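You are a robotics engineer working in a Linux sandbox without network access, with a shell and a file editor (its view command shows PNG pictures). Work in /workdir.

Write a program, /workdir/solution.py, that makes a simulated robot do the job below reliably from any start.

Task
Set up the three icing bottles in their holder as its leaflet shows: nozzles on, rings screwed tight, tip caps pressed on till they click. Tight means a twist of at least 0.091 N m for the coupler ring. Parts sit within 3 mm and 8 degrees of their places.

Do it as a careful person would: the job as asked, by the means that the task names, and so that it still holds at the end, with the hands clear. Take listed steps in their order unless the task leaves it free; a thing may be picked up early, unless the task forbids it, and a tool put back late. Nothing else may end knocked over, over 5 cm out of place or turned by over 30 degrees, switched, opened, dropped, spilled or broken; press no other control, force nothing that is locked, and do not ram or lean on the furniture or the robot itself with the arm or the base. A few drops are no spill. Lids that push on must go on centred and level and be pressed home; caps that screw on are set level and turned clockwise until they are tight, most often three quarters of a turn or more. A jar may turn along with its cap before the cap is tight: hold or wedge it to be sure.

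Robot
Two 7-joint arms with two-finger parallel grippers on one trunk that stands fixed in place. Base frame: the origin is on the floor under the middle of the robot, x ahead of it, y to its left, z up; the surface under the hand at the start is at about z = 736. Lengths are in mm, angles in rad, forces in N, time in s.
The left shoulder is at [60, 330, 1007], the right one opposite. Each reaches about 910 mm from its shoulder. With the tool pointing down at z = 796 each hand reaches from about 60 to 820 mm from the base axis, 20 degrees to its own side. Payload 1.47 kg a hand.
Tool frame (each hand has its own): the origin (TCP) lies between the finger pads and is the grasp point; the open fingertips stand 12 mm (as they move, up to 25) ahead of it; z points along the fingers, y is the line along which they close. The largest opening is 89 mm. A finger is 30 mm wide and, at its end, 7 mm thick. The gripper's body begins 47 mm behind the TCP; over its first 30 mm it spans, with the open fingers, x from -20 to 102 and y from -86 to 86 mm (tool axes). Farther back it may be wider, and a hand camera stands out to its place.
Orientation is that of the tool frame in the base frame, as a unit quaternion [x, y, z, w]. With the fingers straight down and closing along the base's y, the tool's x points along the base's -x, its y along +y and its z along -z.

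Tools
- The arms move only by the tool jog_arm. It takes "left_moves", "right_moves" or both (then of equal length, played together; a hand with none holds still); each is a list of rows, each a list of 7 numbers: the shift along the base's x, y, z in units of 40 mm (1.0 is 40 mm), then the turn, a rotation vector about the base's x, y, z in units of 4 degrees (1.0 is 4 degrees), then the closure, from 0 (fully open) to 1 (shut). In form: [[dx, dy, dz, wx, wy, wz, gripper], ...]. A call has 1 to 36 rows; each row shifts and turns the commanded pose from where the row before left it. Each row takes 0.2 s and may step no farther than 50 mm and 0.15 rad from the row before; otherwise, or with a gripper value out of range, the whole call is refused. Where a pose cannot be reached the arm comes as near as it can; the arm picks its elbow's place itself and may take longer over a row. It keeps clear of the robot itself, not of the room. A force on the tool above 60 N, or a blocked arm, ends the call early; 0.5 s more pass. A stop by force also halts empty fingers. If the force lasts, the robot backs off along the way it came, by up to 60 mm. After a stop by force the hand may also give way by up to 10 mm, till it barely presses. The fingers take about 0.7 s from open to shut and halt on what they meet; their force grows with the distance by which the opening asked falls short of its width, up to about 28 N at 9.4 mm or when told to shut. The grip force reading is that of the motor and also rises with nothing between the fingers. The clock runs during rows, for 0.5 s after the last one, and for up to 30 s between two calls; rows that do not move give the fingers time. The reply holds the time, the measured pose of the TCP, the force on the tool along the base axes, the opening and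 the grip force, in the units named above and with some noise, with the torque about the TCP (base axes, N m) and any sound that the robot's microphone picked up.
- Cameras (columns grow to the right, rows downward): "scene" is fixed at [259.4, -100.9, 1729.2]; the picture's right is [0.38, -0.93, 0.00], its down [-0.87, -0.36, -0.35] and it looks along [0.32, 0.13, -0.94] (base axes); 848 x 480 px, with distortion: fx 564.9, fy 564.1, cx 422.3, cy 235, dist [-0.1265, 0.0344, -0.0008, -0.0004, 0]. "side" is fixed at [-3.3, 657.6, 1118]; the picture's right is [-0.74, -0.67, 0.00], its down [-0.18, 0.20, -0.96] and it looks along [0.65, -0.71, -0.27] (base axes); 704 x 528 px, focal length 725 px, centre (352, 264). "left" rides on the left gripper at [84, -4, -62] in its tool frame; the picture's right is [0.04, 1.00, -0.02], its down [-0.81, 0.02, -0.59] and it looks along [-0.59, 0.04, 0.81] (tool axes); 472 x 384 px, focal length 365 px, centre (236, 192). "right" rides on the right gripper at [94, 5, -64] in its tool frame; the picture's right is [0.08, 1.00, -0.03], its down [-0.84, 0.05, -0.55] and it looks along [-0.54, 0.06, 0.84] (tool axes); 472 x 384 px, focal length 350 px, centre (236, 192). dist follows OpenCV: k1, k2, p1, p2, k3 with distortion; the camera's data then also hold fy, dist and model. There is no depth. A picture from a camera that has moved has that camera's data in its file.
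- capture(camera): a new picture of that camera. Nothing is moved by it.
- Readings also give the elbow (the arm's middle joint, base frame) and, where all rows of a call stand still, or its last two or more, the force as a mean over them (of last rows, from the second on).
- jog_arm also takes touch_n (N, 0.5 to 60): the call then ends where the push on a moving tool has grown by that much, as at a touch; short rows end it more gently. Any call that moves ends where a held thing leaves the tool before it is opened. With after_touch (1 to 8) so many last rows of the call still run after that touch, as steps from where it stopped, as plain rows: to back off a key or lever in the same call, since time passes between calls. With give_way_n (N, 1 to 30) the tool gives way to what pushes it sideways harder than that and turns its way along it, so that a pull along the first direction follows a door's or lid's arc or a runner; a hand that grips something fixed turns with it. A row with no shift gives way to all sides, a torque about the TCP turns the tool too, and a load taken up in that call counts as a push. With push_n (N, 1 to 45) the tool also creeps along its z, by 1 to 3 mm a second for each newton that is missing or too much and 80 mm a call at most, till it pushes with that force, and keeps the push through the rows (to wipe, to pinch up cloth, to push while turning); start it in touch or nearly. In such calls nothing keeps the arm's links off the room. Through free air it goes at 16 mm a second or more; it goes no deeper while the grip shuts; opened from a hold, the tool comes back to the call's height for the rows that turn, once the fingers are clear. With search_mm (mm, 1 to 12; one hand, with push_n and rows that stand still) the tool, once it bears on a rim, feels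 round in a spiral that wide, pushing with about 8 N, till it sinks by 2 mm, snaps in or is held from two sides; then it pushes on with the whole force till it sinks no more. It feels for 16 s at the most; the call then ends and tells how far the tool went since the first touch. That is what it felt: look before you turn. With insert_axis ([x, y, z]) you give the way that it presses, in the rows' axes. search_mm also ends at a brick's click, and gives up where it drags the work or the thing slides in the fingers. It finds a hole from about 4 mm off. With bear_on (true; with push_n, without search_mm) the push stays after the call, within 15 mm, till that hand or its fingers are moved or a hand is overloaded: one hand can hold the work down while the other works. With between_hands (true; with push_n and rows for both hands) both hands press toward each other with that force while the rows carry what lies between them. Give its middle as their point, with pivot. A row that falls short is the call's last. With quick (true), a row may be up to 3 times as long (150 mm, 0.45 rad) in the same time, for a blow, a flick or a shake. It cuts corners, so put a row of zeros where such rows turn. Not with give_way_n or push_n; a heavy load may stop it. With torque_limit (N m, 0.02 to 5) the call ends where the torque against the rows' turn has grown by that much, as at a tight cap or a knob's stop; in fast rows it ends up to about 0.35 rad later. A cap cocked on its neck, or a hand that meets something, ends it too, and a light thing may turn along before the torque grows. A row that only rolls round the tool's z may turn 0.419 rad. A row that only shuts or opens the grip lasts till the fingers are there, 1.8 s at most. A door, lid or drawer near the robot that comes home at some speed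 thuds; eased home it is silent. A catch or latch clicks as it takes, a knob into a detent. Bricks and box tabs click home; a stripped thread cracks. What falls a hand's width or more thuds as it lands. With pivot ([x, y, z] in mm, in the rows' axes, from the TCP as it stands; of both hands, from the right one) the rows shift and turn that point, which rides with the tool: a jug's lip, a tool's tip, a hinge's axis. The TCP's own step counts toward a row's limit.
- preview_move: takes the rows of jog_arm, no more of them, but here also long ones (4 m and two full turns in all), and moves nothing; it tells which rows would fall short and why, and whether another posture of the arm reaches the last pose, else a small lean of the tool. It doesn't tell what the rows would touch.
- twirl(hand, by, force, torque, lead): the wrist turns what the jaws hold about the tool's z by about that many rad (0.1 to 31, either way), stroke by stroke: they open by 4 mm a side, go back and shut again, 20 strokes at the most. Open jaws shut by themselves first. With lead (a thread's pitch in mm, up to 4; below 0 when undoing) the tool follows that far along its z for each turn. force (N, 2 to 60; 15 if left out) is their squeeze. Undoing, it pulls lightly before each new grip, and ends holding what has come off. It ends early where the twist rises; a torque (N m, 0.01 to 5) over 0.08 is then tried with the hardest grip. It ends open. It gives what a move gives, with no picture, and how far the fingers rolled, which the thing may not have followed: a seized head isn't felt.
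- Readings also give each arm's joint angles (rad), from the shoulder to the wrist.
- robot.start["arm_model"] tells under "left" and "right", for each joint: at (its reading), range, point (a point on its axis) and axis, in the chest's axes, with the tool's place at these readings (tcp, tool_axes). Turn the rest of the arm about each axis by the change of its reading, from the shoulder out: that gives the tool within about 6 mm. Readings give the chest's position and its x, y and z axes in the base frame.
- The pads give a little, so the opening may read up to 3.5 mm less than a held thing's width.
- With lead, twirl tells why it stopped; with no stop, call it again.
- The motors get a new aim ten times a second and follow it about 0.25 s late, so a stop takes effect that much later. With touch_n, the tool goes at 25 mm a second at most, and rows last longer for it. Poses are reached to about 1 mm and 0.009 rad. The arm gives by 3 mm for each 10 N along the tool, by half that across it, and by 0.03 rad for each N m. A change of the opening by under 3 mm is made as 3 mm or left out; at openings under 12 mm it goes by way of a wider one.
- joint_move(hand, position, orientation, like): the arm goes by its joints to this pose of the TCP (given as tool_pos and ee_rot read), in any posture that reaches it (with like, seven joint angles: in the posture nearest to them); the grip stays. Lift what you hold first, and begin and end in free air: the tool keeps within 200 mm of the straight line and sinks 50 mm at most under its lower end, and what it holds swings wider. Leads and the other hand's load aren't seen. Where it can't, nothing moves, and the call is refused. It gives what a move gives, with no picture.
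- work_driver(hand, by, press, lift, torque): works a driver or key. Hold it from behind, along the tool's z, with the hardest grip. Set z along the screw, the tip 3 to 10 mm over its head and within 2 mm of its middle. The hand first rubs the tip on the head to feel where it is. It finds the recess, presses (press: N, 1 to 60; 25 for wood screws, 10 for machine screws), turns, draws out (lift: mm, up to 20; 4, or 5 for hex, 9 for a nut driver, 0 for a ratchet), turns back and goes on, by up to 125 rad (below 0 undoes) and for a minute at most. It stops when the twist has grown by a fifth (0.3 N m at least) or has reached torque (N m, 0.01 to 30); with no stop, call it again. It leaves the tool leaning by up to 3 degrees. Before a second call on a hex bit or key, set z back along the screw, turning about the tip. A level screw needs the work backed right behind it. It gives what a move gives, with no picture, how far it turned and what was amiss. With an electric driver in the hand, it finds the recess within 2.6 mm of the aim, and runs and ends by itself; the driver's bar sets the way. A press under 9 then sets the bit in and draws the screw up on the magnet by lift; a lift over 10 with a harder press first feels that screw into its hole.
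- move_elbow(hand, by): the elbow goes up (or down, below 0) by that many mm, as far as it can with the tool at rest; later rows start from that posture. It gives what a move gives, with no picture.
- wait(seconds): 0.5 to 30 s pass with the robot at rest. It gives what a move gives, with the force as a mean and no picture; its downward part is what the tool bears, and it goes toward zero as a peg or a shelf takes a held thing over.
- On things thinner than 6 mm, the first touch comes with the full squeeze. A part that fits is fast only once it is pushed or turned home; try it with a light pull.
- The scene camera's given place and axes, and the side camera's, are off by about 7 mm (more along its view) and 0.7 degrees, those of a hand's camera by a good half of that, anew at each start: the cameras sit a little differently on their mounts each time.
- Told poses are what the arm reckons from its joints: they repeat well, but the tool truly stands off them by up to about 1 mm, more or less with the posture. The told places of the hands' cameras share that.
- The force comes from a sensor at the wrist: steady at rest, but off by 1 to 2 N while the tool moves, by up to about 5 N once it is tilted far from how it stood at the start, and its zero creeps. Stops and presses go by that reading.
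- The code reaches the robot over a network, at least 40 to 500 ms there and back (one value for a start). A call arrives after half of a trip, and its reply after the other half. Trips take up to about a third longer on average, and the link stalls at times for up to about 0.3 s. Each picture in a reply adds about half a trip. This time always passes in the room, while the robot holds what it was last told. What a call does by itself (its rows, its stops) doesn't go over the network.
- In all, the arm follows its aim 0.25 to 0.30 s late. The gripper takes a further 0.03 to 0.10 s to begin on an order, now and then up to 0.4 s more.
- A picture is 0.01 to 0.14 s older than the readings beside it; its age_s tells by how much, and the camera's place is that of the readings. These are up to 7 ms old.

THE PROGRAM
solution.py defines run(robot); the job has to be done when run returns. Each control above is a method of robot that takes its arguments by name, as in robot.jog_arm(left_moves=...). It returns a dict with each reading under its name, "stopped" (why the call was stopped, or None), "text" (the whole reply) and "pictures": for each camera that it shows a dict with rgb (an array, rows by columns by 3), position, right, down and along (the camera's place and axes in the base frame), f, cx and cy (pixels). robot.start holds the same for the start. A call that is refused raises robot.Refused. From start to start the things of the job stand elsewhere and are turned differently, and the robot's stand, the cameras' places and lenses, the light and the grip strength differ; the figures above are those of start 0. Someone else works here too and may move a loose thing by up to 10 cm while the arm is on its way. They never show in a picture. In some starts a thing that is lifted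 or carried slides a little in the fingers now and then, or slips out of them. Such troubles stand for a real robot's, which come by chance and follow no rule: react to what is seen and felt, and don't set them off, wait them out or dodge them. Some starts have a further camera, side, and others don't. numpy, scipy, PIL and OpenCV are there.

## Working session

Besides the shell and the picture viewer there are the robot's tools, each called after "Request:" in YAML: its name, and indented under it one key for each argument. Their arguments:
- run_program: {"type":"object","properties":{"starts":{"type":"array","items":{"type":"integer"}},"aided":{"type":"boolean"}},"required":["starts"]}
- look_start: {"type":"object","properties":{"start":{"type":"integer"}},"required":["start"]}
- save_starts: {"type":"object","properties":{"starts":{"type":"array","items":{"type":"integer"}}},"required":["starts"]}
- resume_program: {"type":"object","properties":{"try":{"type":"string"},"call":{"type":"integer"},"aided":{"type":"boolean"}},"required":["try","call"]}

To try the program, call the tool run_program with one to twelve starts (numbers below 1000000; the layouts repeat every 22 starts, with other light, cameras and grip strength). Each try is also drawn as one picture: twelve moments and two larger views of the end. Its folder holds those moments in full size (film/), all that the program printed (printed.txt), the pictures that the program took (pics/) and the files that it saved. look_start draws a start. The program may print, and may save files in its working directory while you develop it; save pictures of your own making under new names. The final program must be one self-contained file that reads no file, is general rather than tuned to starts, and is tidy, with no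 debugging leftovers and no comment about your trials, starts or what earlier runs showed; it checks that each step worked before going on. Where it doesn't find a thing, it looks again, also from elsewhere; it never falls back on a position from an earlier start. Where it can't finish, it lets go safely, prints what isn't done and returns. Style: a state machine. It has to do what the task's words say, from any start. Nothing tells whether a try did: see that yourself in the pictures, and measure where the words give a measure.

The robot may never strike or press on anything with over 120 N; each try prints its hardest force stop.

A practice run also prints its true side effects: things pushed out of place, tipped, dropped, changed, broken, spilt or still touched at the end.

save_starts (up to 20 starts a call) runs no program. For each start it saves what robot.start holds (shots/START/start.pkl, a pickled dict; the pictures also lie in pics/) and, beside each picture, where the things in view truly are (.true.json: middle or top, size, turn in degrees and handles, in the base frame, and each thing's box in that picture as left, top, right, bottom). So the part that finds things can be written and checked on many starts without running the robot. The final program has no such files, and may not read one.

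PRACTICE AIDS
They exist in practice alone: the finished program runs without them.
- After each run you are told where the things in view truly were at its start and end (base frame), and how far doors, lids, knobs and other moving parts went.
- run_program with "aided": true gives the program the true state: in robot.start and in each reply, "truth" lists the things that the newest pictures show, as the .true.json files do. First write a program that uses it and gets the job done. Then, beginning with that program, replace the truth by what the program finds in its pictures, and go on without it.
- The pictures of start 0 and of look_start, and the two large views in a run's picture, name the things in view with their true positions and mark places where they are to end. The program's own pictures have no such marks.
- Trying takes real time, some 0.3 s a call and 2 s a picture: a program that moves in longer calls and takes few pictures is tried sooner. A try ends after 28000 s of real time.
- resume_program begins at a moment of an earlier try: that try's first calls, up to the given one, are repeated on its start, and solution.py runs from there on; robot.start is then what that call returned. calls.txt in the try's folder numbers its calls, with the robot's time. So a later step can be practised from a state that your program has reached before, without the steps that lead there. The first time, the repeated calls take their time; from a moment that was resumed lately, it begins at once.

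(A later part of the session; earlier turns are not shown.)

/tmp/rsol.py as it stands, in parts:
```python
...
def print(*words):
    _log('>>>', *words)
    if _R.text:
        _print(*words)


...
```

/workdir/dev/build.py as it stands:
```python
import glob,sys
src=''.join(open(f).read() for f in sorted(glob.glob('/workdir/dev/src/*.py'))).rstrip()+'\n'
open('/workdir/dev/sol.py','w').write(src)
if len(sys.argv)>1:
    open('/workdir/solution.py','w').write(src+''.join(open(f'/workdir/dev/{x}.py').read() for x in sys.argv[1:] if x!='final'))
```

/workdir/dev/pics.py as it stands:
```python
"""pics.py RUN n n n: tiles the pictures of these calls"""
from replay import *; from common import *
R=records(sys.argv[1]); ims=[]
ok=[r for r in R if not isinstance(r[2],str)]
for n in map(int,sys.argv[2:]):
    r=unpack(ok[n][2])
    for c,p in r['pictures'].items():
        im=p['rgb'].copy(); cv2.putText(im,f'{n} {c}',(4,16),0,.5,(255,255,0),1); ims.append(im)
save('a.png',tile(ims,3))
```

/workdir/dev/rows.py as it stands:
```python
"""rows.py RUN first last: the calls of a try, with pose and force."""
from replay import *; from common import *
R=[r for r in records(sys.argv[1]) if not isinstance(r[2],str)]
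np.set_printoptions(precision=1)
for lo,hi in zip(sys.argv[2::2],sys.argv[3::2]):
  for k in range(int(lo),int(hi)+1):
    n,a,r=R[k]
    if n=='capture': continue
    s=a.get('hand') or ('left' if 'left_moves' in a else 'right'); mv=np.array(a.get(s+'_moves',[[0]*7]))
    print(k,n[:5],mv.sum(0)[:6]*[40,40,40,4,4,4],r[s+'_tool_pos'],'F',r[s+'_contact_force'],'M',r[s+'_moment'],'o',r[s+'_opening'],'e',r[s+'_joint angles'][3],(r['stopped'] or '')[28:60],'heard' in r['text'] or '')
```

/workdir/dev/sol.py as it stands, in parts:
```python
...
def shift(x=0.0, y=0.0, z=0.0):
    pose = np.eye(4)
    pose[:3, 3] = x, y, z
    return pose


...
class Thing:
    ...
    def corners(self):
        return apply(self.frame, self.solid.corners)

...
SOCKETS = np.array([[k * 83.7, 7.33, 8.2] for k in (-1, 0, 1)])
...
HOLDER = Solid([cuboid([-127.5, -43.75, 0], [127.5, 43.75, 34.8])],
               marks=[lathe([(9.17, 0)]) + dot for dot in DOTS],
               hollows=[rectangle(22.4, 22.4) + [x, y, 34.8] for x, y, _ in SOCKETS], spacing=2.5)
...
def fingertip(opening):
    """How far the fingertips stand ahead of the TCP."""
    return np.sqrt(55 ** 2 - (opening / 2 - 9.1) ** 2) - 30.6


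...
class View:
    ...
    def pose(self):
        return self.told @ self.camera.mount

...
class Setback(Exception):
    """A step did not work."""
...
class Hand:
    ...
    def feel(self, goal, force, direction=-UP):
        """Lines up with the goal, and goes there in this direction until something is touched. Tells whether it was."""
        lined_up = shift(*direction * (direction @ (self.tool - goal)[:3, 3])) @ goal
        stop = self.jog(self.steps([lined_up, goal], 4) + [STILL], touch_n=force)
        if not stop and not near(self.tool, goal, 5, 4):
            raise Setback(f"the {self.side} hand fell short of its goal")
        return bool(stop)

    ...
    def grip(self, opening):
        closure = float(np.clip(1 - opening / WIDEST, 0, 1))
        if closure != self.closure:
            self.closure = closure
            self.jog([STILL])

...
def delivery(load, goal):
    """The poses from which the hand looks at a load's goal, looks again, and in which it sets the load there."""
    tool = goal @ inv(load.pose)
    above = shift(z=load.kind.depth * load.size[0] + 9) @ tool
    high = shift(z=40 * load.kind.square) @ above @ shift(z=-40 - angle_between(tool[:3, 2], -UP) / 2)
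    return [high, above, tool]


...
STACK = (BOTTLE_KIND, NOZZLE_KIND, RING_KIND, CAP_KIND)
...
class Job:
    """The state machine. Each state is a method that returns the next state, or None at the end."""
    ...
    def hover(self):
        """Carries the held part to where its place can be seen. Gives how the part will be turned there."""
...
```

```bash
cd /workdir/dev && cat > stress3.py <<'E'


# ======================= stress test: drops a part over the holder on purpose =======================
_plain_take = Job.take
_DROPS = {}


def take(self):
    following = _plain_take(self)
    if not _DROPS:
        _DROPS['rng'] = rng = np.random.default_rng(int(abs(self.world.holder.foot).sum() * 1000))
        P = self.world.parts
        _DROPS['parts'] = [P[rng.integers(3) + 3 * k] for k in rng.permutation([1, 2, 3])[:2]]
    rng, hand, plan = _DROPS['rng'], self.hand, self.plan
    if plan.part in _DROPS['parts'] and plan.stopover is None:
        _DROPS['parts'].remove(plan.part)
        spin = self.hover()
        side = (1, rng.choice([-1, 1]), -1)[self.socket.number] * np.sign(SOCKETS[2, 0])
        off = self.world.holder.pose[:3, :3] @ [side * 42 + rng.uniform(-8, 8), rng.uniform(-10, 10), 0]
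        goal = shift(*off) @ shift(z=25) @ delivery(plan.load, self.goal(self.socket) @ spin)[1]
        hand.feel(goal, 4)
        hand.grip(hand.opening + 9)
        hand.grip(0)
        raise Setback(f"dropped the {plan.part} on purpose over the holder")
    return following


Job.take = take
E
python3 build.py debug stress3
```

```text
(no output)
```

Request:
run_program:
  starts: [0,5,13,16,20,27,36,41]
  aided: true

```text
start 0: the program ran to its end; ended at 1537 s after 619 calls; force stops 0; side effects: none; picture: runs/028_start0/film.png
truly, at the start (base frame, mm): bottle holder middle [547.0, -21.0, 753.0], turned -142.0 degrees; pink icing bottle middle [531.0, 194.0, 796.0], turned 135.0 degrees; star nozzle middle [689.0, -184.0, 761.0], turned -117.0 degrees; blue icing bottle middle [712.0, 188.0, 796.0], turned -172.0 degrees; writing nozzle middle [707.0, -290.0, 761.0], turned 79.0 degrees; green icing bottle middle [565.0, 377.0, 788.0], turned -110.0 degrees; leaf nozzle middle [654.0, -229.0, 761.0], turned 161.0 degrees; coupler ring middle [618.0, -188.0, 752.0], turned -77.0 degrees; pink tip cap middle [541.0, -308.0, 754.0], turned 12.0 degrees; coupler ring middle [554.0, -171.0, 752.0], turned -177.0 degrees; blue tip cap middle [530.0, -276.0, 754.0], turned -91.0 degrees; coupler ring middle [632.0, -312.0, 752.0], turned -106.0 degrees; green tip cap middle [553.0, -345.0, 754.0], turned -124.0 degrees; nozzle board middle [607.0, -235.0, 740.0], turned -76.0 degrees; tea towel middle [479.0, -566.0, 756.0], its own corners [[614.0, -557.0, 737.0], [544.0, -506.0, 737.0], [348.0, -615.0, 737.0], [447.0, -580.0, 764.0]], 21% lying open; bottle board middle [613.0, 250.0, 740.0], turned -81.0 degrees
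truly, at the end (base frame, mm): bottle holder middle [547.0, -21.0, 753.0], turned -142.0 degrees; pink icing bottle middle [618.0, 24.0, 796.0], turned 127.0 degrees; star nozzle middle [618.0, 25.0, 856.0], turned -80.0 degrees; blue icing bottle middle [551.0, -27.0, 796.0], turned -145.0 degrees; writing nozzle middle [552.0, -27.0, 856.0], turned 137.0 degrees; green icing bottle middle [484.0, -78.0, 796.0], turned -142.0 degrees; leaf nozzle middle [523.0, -60.0, 787.0], turned 143.0 degrees; coupler ring middle [618.0, 24.0, 836.0], turned 49.0 degrees; pink tip cap middle [618.0, 25.0, 867.0], turned 84.0 degrees; coupler ring middle [554.0, -171.0, 752.0], turned -177.0 degrees; blue tip cap middle [552.0, -27.0, 867.0], turned -59.0 degrees; coupler ring middle [551.0, -27.0, 836.0], turned 17.0 degrees; green tip cap middle [553.0, -345.0, 754.0], turned -124.0 degrees; tea towel middle [479.0, -566.0, 756.0], its own corners [[614.0, -557.0, 737.0], [544.0, -506.0, 737.0], [348.0, -615.0, 737.0], [447.0, -580.0, 764.0]], 21% lying open; pink t-shirt middle [483.0, 606.0, 768.0], its own corners (two of the hem, then the upper outer ends) [[562.0, 609.0, 738.0], [490.0, 602.0, 737.0], [435.0, 705.0, 737.0], [536.0, 528.0, 737.0]], the middle of its top edge [399.0, 630.0, 741.0], 20% lying open
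take: dropped the black nozzle on purpose over the holder
take: the gold nozzle is not where it was
take: dropped the blue cap on purpose over the holder
Not done: the green bottle has no nozzle.

start 5: the program ran to its end; ended at 2937 s after 1352 calls; force stops 0; side effects: none; picture: runs/028_start5/film.png
truly, at the start (base frame, mm): bottle holder middle [618.0, 20.0, 748.0], turned 3.0 degrees; pink icing bottle middle [697.0, 347.0, 791.0], turned 18.0 degrees; star nozzle middle [568.0, -389.0, 747.0], turned -83.0 degrees; blue icing bottle middle [739.0, 292.0, 791.0], turned -132.0 degrees; writing nozzle middle [683.0, -310.0, 754.0], turned 13.0 degrees; green icing bottle middle [565.0, 369.0, 791.0], turned 29.0 degrees; leaf nozzle middle [723.0, -171.0, 754.0], turned 179.0 degrees; coupler ring middle [758.0, -273.0, 738.0], turned 165.0 degrees; pink tip cap middle [565.0, -279.0, 747.0], turned -159.0 degrees; coupler ring middle [560.0, -211.0, 746.0], turned 41.0 degrees; blue tip cap middle [584.0, -182.0, 747.0], turned -125.0 degrees; coupler ring middle [647.0, -260.0, 746.0], turned -109.0 degrees; green tip cap middle [708.0, -386.0, 740.0], turned 168.0 degrees; nozzle board middle [639.0, -255.0, 734.0], turned -84.0 degrees; bottle board middle [637.0, 295.0, 735.0], turned -90.0 degrees; tea towel middle [524.0, -598.0, 751.0], its own corners [[658.0, -584.0, 731.0], [587.0, -536.0, 731.0], [394.0, -652.0, 731.0], [492.0, -614.0, 758.0]], 21% lying open
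truly, at the end (base frame, mm): bottle holder middle [619.0, 20.0, 748.0], turned 3.0 degrees; pink icing bottle middle [534.0, 24.0, 791.0], turned 3.0 degrees; star nozzle middle [573.0, 19.0, 781.0], turned -42.0 degrees; blue icing bottle middle [619.0, 27.0, 791.0], turned -87.0 degrees; writing nozzle middle [619.0, 27.0, 850.0], turned 51.0 degrees; green icing bottle middle [703.0, 32.0, 791.0], turned 3.0 degrees; leaf nozzle middle [703.0, 32.0, 850.0], turned -169.0 degrees; coupler ring middle [703.0, 32.0, 830.0], turned -39.0 degrees; pink tip cap middle [565.0, -279.0, 747.0], turned -159.0 degrees; coupler ring middle [560.0, -211.0, 746.0], turned 41.0 degrees; blue tip cap middle [619.0, 27.0, 861.0], turned 76.0 degrees; coupler ring middle [619.0, 27.0, 830.0], turned 47.0 degrees; green tip cap middle [703.0, 32.0, 861.0], turned -154.0 degrees; pink t-shirt middle [484.0, 573.0, 762.0], its own corners (two of the hem, then the upper outer ends) [[563.0, 579.0, 732.0], [491.0, 570.0, 732.0], [433.0, 670.0, 731.0], [541.0, 497.0, 731.0]], the middle of its top edge [400.0, 594.0, 735.0], 20% lying open; tea towel middle [524.0, -598.0, 751.0], its own corners [[658.0, -584.0, 731.0], [587.0, -536.0, 731.0], [394.0, -652.0, 731.0], [492.0, -614.0, 758.0]], 21% lying open
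take: dropped the gold nozzle on purpose over the holder
search: the gold nozzle was not found
take: dropped the blue cap on purpose over the holder
nudge: the blue cap could not be pushed aside
study: the gold nozzle is not where it seemed to be
study: the gold nozzle is not where it seemed to be
search: the gold nozzle was not found
Not done: the pink bottle has no nozzle.

start 13: the program ran to its end; ended at 1562 s after 718 calls; force stops 0; side effects: none; picture: runs/028_start13/film.png
truly, at the start (base frame, mm): bottle holder middle [651.0, -8.0, 767.0], turned -5.0 degrees; pink icing bottle middle [768.0, 308.0, 810.0], turned 123.0 degrees; star nozzle middle [627.0, -172.0, 774.0], turned 48.0 degrees; green icing bottle middle [646.0, 187.0, 810.0], turned 49.0 degrees; writing nozzle middle [754.0, -177.0, 774.0], turned 48.0 degrees; blue icing bottle middle [663.0, 321.0, 810.0], turned -144.0 degrees; leaf nozzle middle [741.0, -347.0, 774.0], turned 118.0 degrees; coupler ring middle [677.0, -203.0, 765.0], turned 34.0 degrees; pink tip cap middle [702.0, -286.0, 767.0], turned -148.0 degrees; coupler ring middle [644.0, -248.0, 765.0], turned 41.0 degrees; green tip cap middle [758.0, -232.0, 767.0], turned 115.0 degrees; coupler ring middle [627.0, -309.0, 765.0], turned -28.0 degrees; blue tip cap middle [598.0, -238.0, 767.0], turned -168.0 degrees; tea towel middle [478.0, -550.0, 769.0], its own corners [[612.0, -560.0, 750.0], [551.0, -500.0, 750.0], [341.0, -580.0, 750.0], [444.0, -560.0, 777.0]], 21% lying open; nozzle board middle [657.0, -255.0, 753.0], turned -97.0 degrees; bottle board middle [764.0, 263.0, 753.0], turned -92.0 degrees
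truly, at the end (base frame, mm): bottle holder middle [652.0, -9.0, 767.0], turned -5.0 degrees; pink icing bottle middle [568.0, 5.0, 810.0], turned 85.0 degrees; star nozzle middle [568.0, 5.0, 870.0], turned 68.0 degrees; green icing bottle middle [653.0, -1.0, 810.0], turned -97.0 degrees; writing nozzle middle [653.0, -2.0, 870.0], turned 64.0 degrees; blue icing bottle middle [737.0, -9.0, 810.0], turned 174.0 degrees; leaf nozzle middle [738.0, -8.0, 870.0], turned -143.0 degrees; coupler ring middle [737.0, -9.0, 850.0], turned 75.0 degrees; pink tip cap middle [568.0, 5.0, 882.0], turned -97.0 degrees; coupler ring middle [653.0, -1.0, 850.0], turned 140.0 degrees; green tip cap middle [689.0, 7.0, 794.0], turned 160.0 degrees; coupler ring middle [568.0, 5.0, 850.0], turned 97.0 degrees; blue tip cap middle [738.0, -8.0, 882.0], turned 116.0 degrees; tea towel middle [478.0, -550.0, 769.0], its own corners [[612.0, -560.0, 750.0], [551.0, -500.0, 750.0], [341.0, -580.0, 750.0], [444.0, -560.0, 777.0]], 21% lying open
take: stopped in row 4 (right hand): the held thing left the tool; the commanded pose is now the measured one
take: dropped the green cap on purpose over the holder
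nudge: no hand can get at the green cap
nudge: the green cap could not be pushed aside
nudge: no hand can get at the green cap
nudge: no hand can get at the green cap
nudge: no hand can get at the green cap
nudge: no hand can get at the green cap
nudge: no hand can get at the green cap
nudge: no hand can get at the green cap
nudge: no hand can get at the green cap
Not done: the green bottle has no cap.

start 16: the program ran to its end; ended at 1842 s after 838 calls; force stops 0; side effects: none; picture: runs/028_start16/film.png
truly, at the start (base frame, mm): bottle holder middle [508.0, 15.0, 747.0], turned 156.0 degrees; green icing bottle middle [437.0, 311.0, 781.0], turned -128.0 degrees; star nozzle middle [563.0, -377.0, 754.0], turned -146.0 degrees; blue icing bottle middle [588.0, 230.0, 789.0], turned 34.0 degrees; writing nozzle middle [679.0, -368.0, 754.0], turned 148.0 degrees; pink icing bottle middle [450.0, 186.0, 789.0], turned -23.0 degrees; leaf nozzle middle [545.0, -242.0, 754.0], turned -160.0 degrees; coupler ring middle [694.0, -213.0, 746.0], turned 30.0 degrees; green tip cap middle [535.0, -326.0, 747.0], turned -171.0 degrees; coupler ring middle [648.0, -280.0, 746.0], turned 91.0 degrees; blue tip cap middle [520.0, -187.0, 747.0], turned 61.0 degrees; coupler ring middle [663.0, -334.0, 746.0], turned -14.0 degrees; pink tip cap middle [508.0, -264.0, 747.0], turned -16.0 degrees; nozzle board middle [601.0, -293.0, 734.0], turned -94.0 degrees; tea towel middle [453.0, -594.0, 751.0], its own corners [[587.0, -582.0, 731.0], [517.0, -532.0, 731.0], [322.0, -645.0, 731.0], [421.0, -609.0, 758.0]], 21% lying open; bottle board middle [578.0, 222.0, 734.0], turned -105.0 degrees
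truly, at the end (base frame, mm): bottle holder middle [507.0, 12.0, 747.0], turned 156.0 degrees; green icing bottle middle [579.0, -27.0, 789.0], turned -116.0 degrees; star nozzle middle [579.0, -27.0, 847.0], turned -111.0 degrees; blue icing bottle middle [505.0, 5.0, 789.0], turned 66.0 degrees; writing nozzle middle [471.0, 29.0, 780.0], turned -130.0 degrees; pink icing bottle middle [430.0, 40.0, 789.0], turned -24.0 degrees; leaf nozzle middle [429.0, 40.0, 847.0], turned -113.0 degrees; coupler ring middle [579.0, -27.0, 827.0], turned -58.0 degrees; green tip cap middle [579.0, -27.0, 858.0], turned -137.0 degrees; coupler ring middle [648.0, -280.0, 746.0], turned 91.0 degrees; blue tip cap middle [520.0, -187.0, 747.0], turned 61.0 degrees; coupler ring middle [430.0, 40.0, 827.0], turned -78.0 degrees; pink tip cap middle [429.0, 40.0, 858.0], turned 23.0 degrees; pink t-shirt middle [436.0, 578.0, 762.0], its own corners (two of the hem, then the upper outer ends) [[515.0, 583.0, 732.0], [443.0, 574.0, 732.0], [387.0, 676.0, 731.0], [491.0, 501.0, 731.0]], the middle of its top edge [352.0, 601.0, 735.0], 20% lying open; tea towel middle [453.0, -594.0, 751.0], its own corners [[587.0, -582.0, 731.0], [517.0, -532.0, 731.0], [322.0, -645.0, 731.0], [421.0, -609.0, 758.0]], 21% lying open; nozzle board middle [601.0, -293.0, 734.0], turned -94.0 degrees
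take: the green bottle did not come up
take: dropped the silver nozzle on purpose over the holder
study: the silver nozzle is not where it seemed to be
nudge: no hand can get at the silver nozzle
Not done: the blue bottle has no nozzle.

start 20: the program ran to its end; ended at 1420 s after 596 calls; force stops 0; side effects: none; picture: runs/028_start20/film.png
truly, at the start (base frame, mm): bottle holder middle [644.0, -53.0, 762.0], turned 6.0 degrees; blue icing bottle middle [595.0, 259.0, 806.0], turned -114.0 degrees; star nozzle middle [735.0, -373.0, 769.0], turned 22.0 degrees; green icing bottle middle [713.0, 223.0, 806.0], turned 108.0 degrees; writing nozzle middle [749.0, -243.0, 769.0], turned 149.0 degrees; pink icing bottle middle [758.0, 156.0, 806.0], turned -70.0 degrees; leaf nozzle middle [688.0, -361.0, 769.0], turned 159.0 degrees; coupler ring middle [575.0, -283.0, 760.0], turned -130.0 degrees; blue tip cap middle [727.0, -326.0, 762.0], turned 41.0 degrees; coupler ring middle [664.0, -264.0, 760.0], turned -20.0 degrees; green tip cap middle [607.0, -173.0, 762.0], turned 92.0 degrees; coupler ring middle [644.0, -327.0, 760.0], turned -8.0 degrees; pink tip cap middle [614.0, -256.0, 762.0], turned 109.0 degrees; nozzle board middle [664.0, -276.0, 748.0], turned -106.0 degrees; tea towel middle [532.0, -601.0, 764.0], its own corners [[666.0, -593.0, 745.0], [597.0, -542.0, 745.0], [400.0, -649.0, 745.0], [499.0, -615.0, 772.0]], 21% lying open
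truly, at the end (base frame, mm): bottle holder middle [643.0, -53.0, 762.0], turned 5.0 degrees; blue icing bottle middle [555.0, -53.0, 807.0], turned -85.0 degrees; star nozzle middle [556.0, -53.0, 869.0], turned 52.0 degrees; green icing bottle middle [644.0, -46.0, 807.0], turned -175.0 degrees; writing nozzle middle [643.0, -46.0, 869.0], turned 164.0 degrees; pink icing bottle middle [730.0, -38.0, 807.0], turned -87.0 degrees; leaf nozzle middle [729.0, -37.0, 869.0], turned 179.0 degrees; coupler ring middle [598.0, -30.0, 788.0], turned -114.0 degrees; blue tip cap middle [727.0, -326.0, 762.0], turned 41.0 degrees; coupler ring middle [730.0, -38.0, 848.0], turned -125.0 degrees; green tip cap middle [643.0, -46.0, 881.0], turned 97.0 degrees; coupler ring middle [644.0, -46.0, 848.0], turned -111.0 degrees; pink tip cap middle [729.0, -37.0, 881.0], turned 100.0 degrees; pink t-shirt middle [547.0, 571.0, 776.0], its own corners (two of the hem, then the upper outer ends) [[626.0, 573.0, 745.0], [554.0, 567.0, 745.0], [500.0, 670.0, 745.0], [600.0, 492.0, 745.0]], the middle of its top edge [463.0, 596.0, 749.0], 20% lying open; tea towel middle [532.0, -601.0, 764.0], its own corners [[666.0, -593.0, 745.0], [597.0, -542.0, 745.0], [400.0, -649.0, 745.0], [499.0, -615.0, 772.0]], 21% lying open
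take: dropped the black nozzle on purpose over the holder
take: dropped the white ring on purpose over the holder
nudge: the white ring could not be pushed aside
nudge: the white ring could not be pushed aside
Not done: the blue bottle has no ring.

start 27: the program ran to its end; ended at 4195 s after 1869 calls; force stops 0; side effects: none; picture: runs/028_start27/film.png
truly, at the start (base frame, mm): bottle holder middle [618.0, 20.0, 748.0], turned 3.0 degrees; pink icing bottle middle [697.0, 347.0, 791.0], turned 18.0 degrees; star nozzle middle [568.0, -389.0, 747.0], turned -83.0 degrees; blue icing bottle middle [739.0, 292.0, 791.0], turned -132.0 degrees; writing nozzle middle [683.0, -310.0, 754.0], turned 13.0 degrees; green icing bottle middle [565.0, 369.0, 791.0], turned 29.0 degrees; leaf nozzle middle [723.0, -171.0, 754.0], turned 179.0 degrees; coupler ring middle [758.0, -273.0, 738.0], turned 165.0 degrees; pink tip cap middle [565.0, -279.0, 747.0], turned -159.0 degrees; coupler ring middle [560.0, -211.0, 746.0], turned 41.0 degrees; blue tip cap middle [584.0, -182.0, 747.0], turned -125.0 degrees; coupler ring middle [647.0, -260.0, 746.0], turned -109.0 degrees; green tip cap middle [708.0, -386.0, 740.0], turned 168.0 degrees; nozzle board middle [639.0, -255.0, 734.0], turned -84.0 degrees; tea towel middle [524.0, -598.0, 751.0], its own corners [[658.0, -584.0, 731.0], [587.0, -536.0, 731.0], [394.0, -652.0, 731.0], [492.0, -614.0, 758.0]], 21% lying open; bottle board middle [637.0, 295.0, 735.0], turned -90.0 degrees
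truly, at the end (base frame, mm): bottle holder middle [617.0, 22.0, 748.0], turned 2.0 degrees; pink icing bottle middle [533.0, 26.0, 791.0], turned 2.0 degrees; star nozzle middle [534.0, 25.0, 850.0], turned -46.0 degrees; blue icing bottle middle [617.0, 29.0, 791.0], turned -90.0 degrees; writing nozzle middle [617.0, 29.0, 850.0], turned 35.0 degrees; green icing bottle middle [701.0, 32.0, 791.0], turned 0.0 degrees; leaf nozzle middle [701.0, 32.0, 850.0], turned -171.0 degrees; coupler ring middle [701.0, 32.0, 830.0], turned -41.0 degrees; pink tip cap middle [565.0, -279.0, 747.0], turned -159.0 degrees; coupler ring middle [562.0, 28.0, 780.0], turned 92.0 degrees; blue tip cap middle [670.0, 15.0, 774.0], turned -97.0 degrees; coupler ring middle [617.0, 29.0, 830.0], turned 44.0 degrees; green tip cap middle [701.0, 32.0, 861.0], turned -159.0 degrees; pink t-shirt middle [484.0, 573.0, 762.0], its own corners (two of the hem, then the upper outer ends) [[563.0, 579.0, 732.0], [491.0, 570.0, 732.0], [433.0, 670.0, 731.0], [541.0, 497.0, 731.0]], the middle of its top edge [400.0, 594.0, 735.0], 20% lying open; tea towel middle [524.0, -598.0, 751.0], its own corners [[658.0, -584.0, 731.0], [587.0, -536.0, 731.0], [394.0, -652.0, 731.0], [492.0, -614.0, 758.0]], 21% lying open
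take: dropped the white ring on purpose over the holder
study: the white ring is not where it seemed to be
nudge: no hand can get at the white ring
nudge: no hand can get at the white ring
study: the white ring is not where it seemed to be
nudge: no hand can get at the white ring
study: the left hand has no free way
study: the white ring is not where it seemed to be
study: the white ring is not where it seemed to be
study: the white ring is not where it seemed to be
study: the white ring is not where it seemed to be
search: the white ring was not found
take: dropped the blue cap on purpose over the holder
nudge: no hand can get at the blue cap
nudge: no hand can get at the blue cap
nudge: no hand can get at the blue cap
nudge: no hand can get at the blue cap
nudge: no hand can get at the blue cap
nudge: no hand can get at the blue cap
nudge: no hand can get at the blue cap
nudge: no hand can get at the blue cap
nudge: no hand can get at the blue cap
nudge: no hand can get at the blue cap
nudge: no hand can get at the blue cap
study: the white ring is not where it seemed to be
study: the white ring is not where it seemed to be
search: the white ring was not found
Not done: the pink bottle has no ring; the blue bottle has no cap.

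start 36: the program ran to its end; ended at 1935 s after 844 calls; force stops 0; side effects: none; picture: runs/028_start36/film.png
truly, at the start (base frame, mm): bottle holder middle [620.0, -50.0, 751.0], turned 166.0 degrees; pink icing bottle middle [776.0, 305.0, 795.0], turned 126.0 degrees; star nozzle middle [714.0, -232.0, 758.0], turned 144.0 degrees; blue icing bottle middle [758.0, 204.0, 795.0], turned 42.0 degrees; writing nozzle middle [713.0, -391.0, 750.0], turned -20.0 degrees; green icing bottle middle [556.0, 275.0, 787.0], turned -99.0 degrees; leaf nozzle middle [734.0, -195.0, 758.0], turned 33.0 degrees; coupler ring middle [676.0, -160.0, 749.0], turned 122.0 degrees; pink tip cap middle [579.0, -258.0, 750.0], turned 77.0 degrees; coupler ring middle [637.0, -215.0, 749.0], turned -95.0 degrees; blue tip cap middle [707.0, -282.0, 750.0], turned 160.0 degrees; coupler ring middle [660.0, -269.0, 749.0], turned 39.0 degrees; green tip cap middle [595.0, -174.0, 750.0], turned -140.0 degrees; nozzle board middle [669.0, -229.0, 737.0], turned -105.0 degrees; bottle board middle [727.0, 255.0, 737.0], turned -102.0 degrees
truly, at the end (base frame, mm): bottle holder middle [620.0, -50.0, 751.0], turned 165.0 degrees; pink icing bottle middle [702.0, -79.0, 795.0], turned 163.0 degrees; star nozzle middle [702.0, -80.0, 857.0], turned 167.0 degrees; blue icing bottle middle [617.0, -57.0, 795.0], turned 75.0 degrees; writing nozzle middle [617.0, -57.0, 857.0], turned -173.0 degrees; green icing bottle middle [534.0, -35.0, 795.0], turned -106.0 degrees; leaf nozzle middle [534.0, -36.0, 857.0], turned 6.0 degrees; coupler ring middle [534.0, -35.0, 836.0], turned 23.0 degrees; pink tip cap middle [702.0, -80.0, 869.0], turned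 123.0 degrees; coupler ring middle [702.0, -79.0, 836.0], turned 150.0 degrees; blue tip cap middle [707.0, -282.0, 750.0], turned 160.0 degrees; coupler ring middle [660.0, -69.0, 777.0], turned 60.0 degrees; green tip cap middle [534.0, -36.0, 869.0], turned -115.0 degrees; tea towel middle [460.0, -574.0, 753.0], its own corners [[594.0, -582.0, 734.0], [532.0, -523.0, 734.0], [323.0, -607.0, 734.0], [426.0, -585.0, 760.0]], 21% lying open; pink t-shirt middle [607.0, 588.0, 764.0], its own corners (two of the hem, then the upper outer ends) [[686.0, 582.0, 734.0], [613.0, 584.0, 734.0], [572.0, 692.0, 734.0], [651.0, 504.0, 734.0]], the middle of its top edge [527.0, 622.0, 738.0], 20% lying open
take: dropped the silver nozzle on purpose over the holder
study: the right hand has no free way
study: the right hand has no free way
study: the right hand has no free way
take: dropped the white ring on purpose over the holder
nudge: the white ring could not be pushed aside
nudge: the white ring could not be pushed aside
nudge: the white ring could not be pushed aside
Not done: the blue bottle has no ring.

start 41: the program ran to its end; ended at 3319 s after 1579 calls; force stops 0; side effects: none; picture: runs/028_start41/film.png
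truly, at the start (base frame, mm): bottle holder middle [645.0, 123.0, 756.0], turned 13.0 degrees; green icing bottle middle [605.0, 360.0, 797.0], turned -72.0 degrees; star nozzle middle [768.0, -40.0, 755.0], turned -129.0 degrees; pink icing bottle middle [650.0, 326.0, 797.0], turned 168.0 degrees; writing nozzle middle [598.0, -128.0, 763.0], turned -150.0 degrees; blue icing bottle middle [520.0, 327.0, 797.0], turned -16.0 degrees; leaf nozzle middle [718.0, -31.0, 763.0], turned 147.0 degrees; coupler ring middle [636.0, -113.0, 755.0], turned -69.0 degrees; green tip cap middle [686.0, -48.0, 757.0], turned 46.0 degrees; coupler ring middle [712.0, -142.0, 755.0], turned 175.0 degrees; pink tip cap middle [595.0, -198.0, 757.0], turned -167.0 degrees; coupler ring middle [659.0, -212.0, 755.0], turned -81.0 degrees; blue tip cap middle [610.0, -233.0, 757.0], turned -137.0 degrees; nozzle board middle [662.0, -143.0, 744.0], turned -70.0 degrees; tea towel middle [557.0, -464.0, 760.0], its own corners [[690.0, -442.0, 741.0], [616.0, -398.0, 741.0], [431.0, -526.0, 741.0], [526.0, -482.0, 768.0]], 21% lying open
truly, at the end (base frame, mm): bottle holder middle [642.0, 122.0, 756.0], turned 13.0 degrees; green icing bottle middle [564.0, 111.0, 796.0], turned -80.0 degrees; star nozzle middle [564.0, 111.0, 852.0], turned -112.0 degrees; pink icing bottle middle [640.0, 129.0, 796.0], turned -167.0 degrees; writing nozzle middle [600.0, 113.0, 788.0], turned -122.0 degrees; blue icing bottle middle [718.0, 147.0, 796.0], turned 11.0 degrees; leaf nozzle middle [718.0, 147.0, 852.0], turned 146.0 degrees; coupler ring middle [636.0, -113.0, 755.0], turned -69.0 degrees; green tip cap middle [564.0, 111.0, 863.0], turned -3.0 degrees; coupler ring middle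 [564.0, 111.0, 833.0], turned 93.0 degrees; pink tip cap middle [595.0, -198.0, 757.0], turned -167.0 degrees; coupler ring middle [718.0, 147.0, 833.0], turned -167.0 degrees; blue tip cap middle [689.0, 135.0, 781.0], turned -104.0 degrees; tea towel middle [557.0, -464.0, 760.0], its own corners [[690.0, -442.0, 741.0], [616.0, -398.0, 741.0], [431.0, -526.0, 741.0], [526.0, -482.0, 768.0]], 21% lying open; pink t-shirt middle [447.0, 702.0, 772.0], its own corners (two of the hem, then the upper outer ends) [[525.0, 713.0, 741.0], [454.0, 699.0, 741.0], [390.0, 796.0, 741.0], [508.0, 630.0, 741.0]], the middle of its top edge [361.0, 718.0, 745.0], 20% lying open; bottle board middle [606.0, 383.0, 744.0], turned -53.0 degrees
take: dropped the silver nozzle on purpose over the holder
study: the silver nozzle is not where it seemed to be
study: the silver nozzle is not where it seemed to be
nudge: no hand can get at the silver nozzle
nudge: no hand can get at the silver nozzle
nudge: no hand can get at the silver nozzle
study: the silver nozzle is not where it seemed to be
study: the silver nozzle is not where it seemed to be
study: the silver nozzle is not where it seemed to be
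nudge: no hand can get at the silver nozzle
nudge: no hand can get at the silver nozzle
study: the silver nozzle is not where it seemed to be
take: the fingers met something on their way to the white ring
take: dropped the blue cap on purpose over the holder
take: the green cap is not where it was
nudge: no hand can get at the blue cap
nudge: no hand can get at the blue cap
nudge: no hand can get at the blue cap
nudge: no hand can get at the blue cap
nudge: no hand can get at the blue cap
nudge: no hand can get at the blue cap
nudge: no hand can get at the blue cap
nudge: no hand can get at the blue cap
nudge: no hand can get at the blue cap
nudge: no hand can get at the blue cap
nudge: no hand can get at the blue cap
study: the silver nozzle is not where it seemed to be
study: the silver nozzle is not where it seemed to be
study: the silver nozzle is not where it seemed to be
study: the right hand has no free way
study: the silver nozzle is not where it seemed to be
study: the silver nozzle is not where it seemed to be
Not done: the pink bottle has no nozzle; the blue bottle has no cap.
```

```bash
cd /workdir/dev && python3 build.py final; grep -n -A42 "dropped the black" ../runs/028_start0/log.txt | cut -c1-170; python3 - <<'E'
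import sol
from sol import *
np.set_printoptions(precision=1,suppress=True,linewidth=200)
print(SOCKETS,HOLDER.corners.min(0),HOLDER.corners.max(0),fingertip(0),fingertip(89),fingertip(30))
for K in STACK:
    s=list(K.solids.values())[0]; print(K.name,K.width,K.seat,K.band,s.corners.min(0),s.corners.max(0))
E
cat src/25_kinds.py
```

```text
61:[252 #143] >>> take: dropped the black nozzle on purpose over the holder
62-[252 #143] RECOVER
63-[254 #145] SEARCH
64-[265 #152]   stereo [510.6 -47.7 750.6]
65-[265 #152]   found black nozzle 0.58 err [ 0.1 -0.8 -0.6] tilt 0/0 doubtful
66-[265 #152] STUDY
67-[283 #163]   found black nozzle 0.66 err [ 0.5 -1.1 -0. ] tilt 0/0 
68-[283 #163]   choose cpu 25
69-[283 #163] TAKE gold nozzle right lean 0 cost 1 socket 0 
70-[315 #168]   track gold nozzle 0.15 by [1.7 4.8 0.  0.  0.  0. ] err [33.6 52.9 -1.3] tilt 0/0
71-[315 #168] >>> take: the gold nozzle is not where it was
72-[315 #168] RECOVER
73-[317 #169] SEARCH
74-[328 #176]   stereo [ 688.9 -184.9  750.6]
75-[328 #176]   found gold nozzle 0.76 err [ 0.2 -1.  -1.1] tilt 0/0 
76-[328 #176]   choose cpu 25
77-[328 #176] TAKE gold nozzle right lean 0 cost 0 socket 0 
78-[359 #180]   track gold nozzle 0.83 by [-0.7 -0.3  0.  -0.   0.  -0. ] err [-0.5 -1.4 -1.1] tilt 0/0
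79-[363 #182]   track gold nozzle 0.76 by [ 0.   0.3  0.  -0.   0.   0. ] err [-0.4 -1.  -1.1] tilt 0/0
80-[368 #186] PUT_ON
81-[372 #190]   load 0.87 by [-0.3  0.1 -0.   0.1 -0.2 -0. ] err [-0.4 -1.5 -1.3] tilt 0/0 open 17.6
82-[372 #190]   track pink bottle 0.94 by [ 0.4 -0.2  0.   0.   0.  -0.1] err [ 0.3 -1.3 -0.3] tilt 0/0
83-[375 #192]   load 0.82 by [-0.1 -0.3 -0.   0.1 -0.  -0. ] err [-0.1 -1.4 -1.5] tilt 0/0 open 17.6
84-[375 #192]   track pink bottle 0.92 by [ 0.   0.3  0.1  0.   0.  -0. ] err [ 0.3 -1.  -0.2] tilt 0/0
85-[378 #193]   touch 4 left [ -0.4  -0.4 -11.8] F [-0.2  0.1  0.7]
86-[382 #196] CHECK
87-[382 #197]   track gold nozzle 0.72 by [ 0.5  0.4 -0.   0.4 -0.  -0. ] err [-0.2 -0.7 -1.1] tilt 0/0
88-[382 #197]   choose cpu 24
89-[382 #197] TAKE silver nozzle right lean 0 cost 1 socket 1 
90-[409 #200]   track silver nozzle 0.80 by [-0.1  0.6  0.   0.   0.  -0. ] err [-1.   0.2 -0.8] tilt 0/0
91-[413 #202]   track silver nozzle 0.77 by [-0.2  0.   0.  -0.  -0.  -0. ] err [-1.2  0.2 -0.8] tilt 0/0
92-[418 #206] PUT_ON
93-[423 #210]   load 0.84 by [-0.3 -0.1 -0.   0.1  0.2  0. ] err [-0.5 -1.  -1.4] tilt 0/0 open 17.6
94-[423 #210]   track blue bottle 0.91 by [ 0.  -1.7  0.1  0.   0.  -0.1] err [-0.1 -1.2 -0.2] tilt 0/0
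95-[425 #212]   load 0.89 by [ 0.1  0.  -0.   0.1  0.2  0. ] err [-0.3 -1.  -0.5] tilt 0/0 open 17.6
96-[425 #212]   track blue bottle 0.85 by [-0.  -0.   0.1  0.   0.   0.6] err [-0.1 -1.2 -0.2] tilt 0/0
97-[429 #213]   touch 4 left [ -0.1  -0.9 -11.6] F [-0.2  0.1  0.7]
98-[432 #216] CHECK
99-[432 #217]   track silver nozzle 0.87 by [ 0.4  0.8 -0.   0.  -0.6 -0. ] err [ 0.1 -1.4 -1. ] tilt 1/0
100-[432 #217]   choose cpu 24
101-[432 #217] NUDGE
102-[478 #225]   nudge cpu 21
103-[478 #225] SEARCH
[[-83.7   7.3   8.2]
 [  0.    7.3   8.2]
 [ 83.7   7.3   8.2]] [-127.5  -43.8    0. ] [127.5  43.8  34.8] 23.641957929263576 11.493229859444142 24.08262978314046
bottle 42.6 0 (38, 62) [-21.3 -21.3   0. ] [ 21.3  21.3 104. ]
nozzle 17.6 95 (5, 12) [-11.1 -11.1   0. ] [11.1 11.1 32.7]
ring 31.0 89.6 (3, 13) [-15.5 -15.5   0. ] [15.5 15.5 15.3]
cap 20.4 115 (3, 13) [-10.3 -10.3   0. ] [10.3 10.3 18.1]
# ---------------------------------------------------------------------------------------------
# The parts of the set. Lengths are those of a set of the usual size.
# ---------------------------------------------------------------------------------------------

@dataclass
class Shade:
    """A colour's usual tint against the table's, and how much it varies."""
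    mean: tuple
    spread: tuple

    def misfit(self, tints):
        return (((tints - self.mean) / self.spread) ** 2).sum(-1)


TABLE_SHADE = Shade((-0.05, 0.01, 0.0), (0.35, 0.035, 0.04))
WOOD_SHADE = Shade((-0.15, 0.36, -0.27), (0.4, 0.085, 0.12))


@dataclass(eq=False)
class Kind:
    name: str
    solids: dict     # by colour
    shades: dict     # by colour
    tilts: tuple     # the tilts at which it can rest on a flat top
    width: float     # where it is gripped
    band: tuple      # the heights between which it may be gripped
    lowest: float    # how far down the fingers may reach when it is set in its place
    seat: float      # the height of its foot over the bottle's, when it is just set down
    home: float      # the same, when it is fast
    depth: float     # how far it goes over or into what lies below
    slack: float     # how far short of its seat it may seem to stop
    square: bool = False
    flange: float = 0.0  # half the length over which a flange at its foot is wider than the grip

    def attitudes(self, odd):
        """The tilts and rolls in which it may rest. In the odd ones it leans on something or stands on its tip."""
        tilts = self.tilts + (25, 45, 65, 120, 150, 180) * odd
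        return [(tilt, 0) for tilt in tilts] + list(itertools.product((35, 80), (30, 60))) * (odd and self.square)


BOTTLE_KIND = Kind(
    "bottle", dict.fromkeys(("pink", "blue", "green"), BOTTLE),
    {"pink": Shade((-0.1, 0.45, 0.14), (0.3, 0.1, 0.1)), "blue": Shade((-0.05, 0.0, 0.16), (0.3, 0.07, 0.06)),
     "green": Shade((-0.15, -0.04, -0.22), (0.3, 0.07, 0.07))},
    tilts=(0, 90), width=42.6, band=(38, 62), lowest=32, seat=0, home=0, depth=27, slack=10, square=True)
NOZZLE_KIND = Kind(
    "nozzle", NOZZLES,
    {"gold": Shade((-0.7, 0.45, -0.8), (0.3, 0.16, 0.25)), "black": Shade((-1.2, 0.16, -0.05), (0.25, 0.14, 0.1)),
     "silver": Shade((-0.4, 0.18, -0.12), (0.2, 0.12, 0.12))},
    tilts=(0, 102), width=17.6, band=(5, 12), lowest=-4, seat=95, home=95, depth=9, slack=4.5, flange=7)
RING_KIND = Kind(
    "ring", {"white": RING}, {"white": Shade((0.05, 0.15, 0.03), (0.3, 0.055, 0.06))},
    tilts=(0, 90, 180), width=31.0, band=(3, 13), lowest=-4, seat=89.6, home=84, depth=38, slack=9.5)
CAP_KIND = Kind(
    "cap", dict.fromkeys(("pink", "blue", "green"), CAP),
    {"pink": Shade((-0.42, 0.8, 0.35), (0.35, 0.16, 0.17)), "blue": Shade((-0.55, -0.22, 0.46), (0.35, 0.13, 0.11)),
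     "green": Shade((-0.67, -0.47, -0.5), (0.35, 0.16, 0.15))},
    tilts=(0, 90, 116, 180), width=20.4, band=(3, 13), lowest=-9, seat=115, home=113.6, depth=13, slack=4.5)


@dataclass(eq=False)
class Part(Thing):
    kind: Kind = None
    colour: str = ""
    doubtful: bool = False  # whether it needs a closer look to tell how it lies
    searches: int = 14      # how often it will still be looked for
    attempts: int = 0       # how often the fingers have gone for it in vain
    phantoms: tuple = ()    # the places at which it seemed to be until a closer look

    def __str__(self):
        return f"{self.colour} {self.kind.name}"

    @property
    def tilt(self):
        return angle_between(self.axis, UP)

    @property
    def clarity(self):
        """How well its outline shows. Polished silver mirrors what it lies on."""
        return 0.8 if self.colour == "silver" else 1.0

    def resting(self, place, attitude):
        """The part in this attitude, with its middle over the place and its lowest point at the place's height."""
        turned = self.at(attitude)
        return self.at(shift(*(place - np.append(turned.middle[:2], turned.corners[:, 2].min()))) @ attitude)
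```

```bash
cd /workdir/dev && python3 rows.py 028_start0 218 226 | cut -c1-200; sed -n 103,125p ../runs/028_start0/log.txt | cut -c1-150;  python3 pics.py 028_start0 149 152 157 160 163 229
```

```text
218 jog_a [0. 0. 0. 0. 0. 0.] [551.5, -28.5, 924.4] F [0.1, 0.2, -0.2] M [-0.03, 0.0, -0.01] o 0.0 e 1.642  
219 jog_a [ 0.   0.  21.2  0.   0.   0. ] [551.6, -28.5, 945.6] F [0.2, 0.3, 0.1] M [-0.03, 0.0, -0.01] o 0.0 e 1.604  
220 joint [0 0 0 0 0 0] [471.1, 4.4, 945.9] F [-0.2, 0.6, 3.1] M [0.28, 0.22, -0.04] o 0.0 e 1.686  
221 jog_a [   0.2    0.2 -113.3   -0.     0.1   -0.1] [472.3, 5.4, 832.0] F [-0.1, 0.6, 3.0] M [0.26, 0.22, -0.04] o 0.0 e 1.714  
222 jog_a [ 14.3 -20.4 -36.2  -0.   -0.2  -0. ] [486.3, -15.3, 795.4] F [-0.2, 0.6, 3.5] M [0.31, 0.26, -0.04] o 0.0 e 1.749  
223 jog_a [ 17.5 -21.8   0.4  -0.1  -0.2   0. ] [503.7, -36.8, 796.4] F [-0.2, 0.4, 3.1] M [0.28, 0.24, -0.03] o 0.0 e 1.787  
224 jog_a [-17.1  21.8  -0.6   0.2   0.5   0.1] [485.9, -15.2, 795.0] F [-0.2, 0.6, 3.3] M [0.28, 0.24, -0.04] o 0.0 e 1.749  
225 jog_a [-14.6  19.8  37.6   0.   -0.2   0. ] [471.9, 4.8, 833.1] F [-0.2, 0.4, 3.3] M [0.3, 0.23, -0.02] o 0.0 e 1.714  
226 jog_a [ 0.   0.  62.5  0.   0.   0. ] [471.2, 4.7, 895.3] F [-0.1, 0.6, 3.2] M [0.28, 0.24, -0.04] o 0.0 e 1.71  
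[478 #225] SEARCH
[492 #234]   stereo [511.5 -47.1 750.6]
[492 #234]   found black nozzle 0.56 err [-0.1  0.1 -0.8] tilt 0/0 doubtful
[492 #234] STUDY
[509 #245]   found black nozzle 0.56 err [ 0.1  0.3 -0.2] tilt 1/0 doubtful
[509 #245]   choose cpu 23
[509 #245] NUDGE
[556 #254]   nudge cpu 19
[556 #254] SEARCH
[568 #262]   stereo [522.1 -60.7 750.6]
[568 #262]   found black nozzle 0.56 err [ 0.1 -0.6 -0.7] tilt 0/0 doubtful
[568 #262] STUDY
[585 #273]   found black nozzle 0.65 err [ 0.1 -0.6 -0.1] tilt 0/0 
[585 #273]   choose cpu 24
[585 #273] NUDGE
[633 #281]   nudge cpu 20
[633 #281] SEARCH
[647 #290]   stereo [511.1 -46.6 750.6]
[647 #290]   found black nozzle 0.59 err [-0.8 -0.6 -0.4] tilt 0/0 
[647 #290]   choose cpu 24
[647 #290] NUDGE
[694 #298]   nudge cpu 21
[694 #298] SEARCH
```

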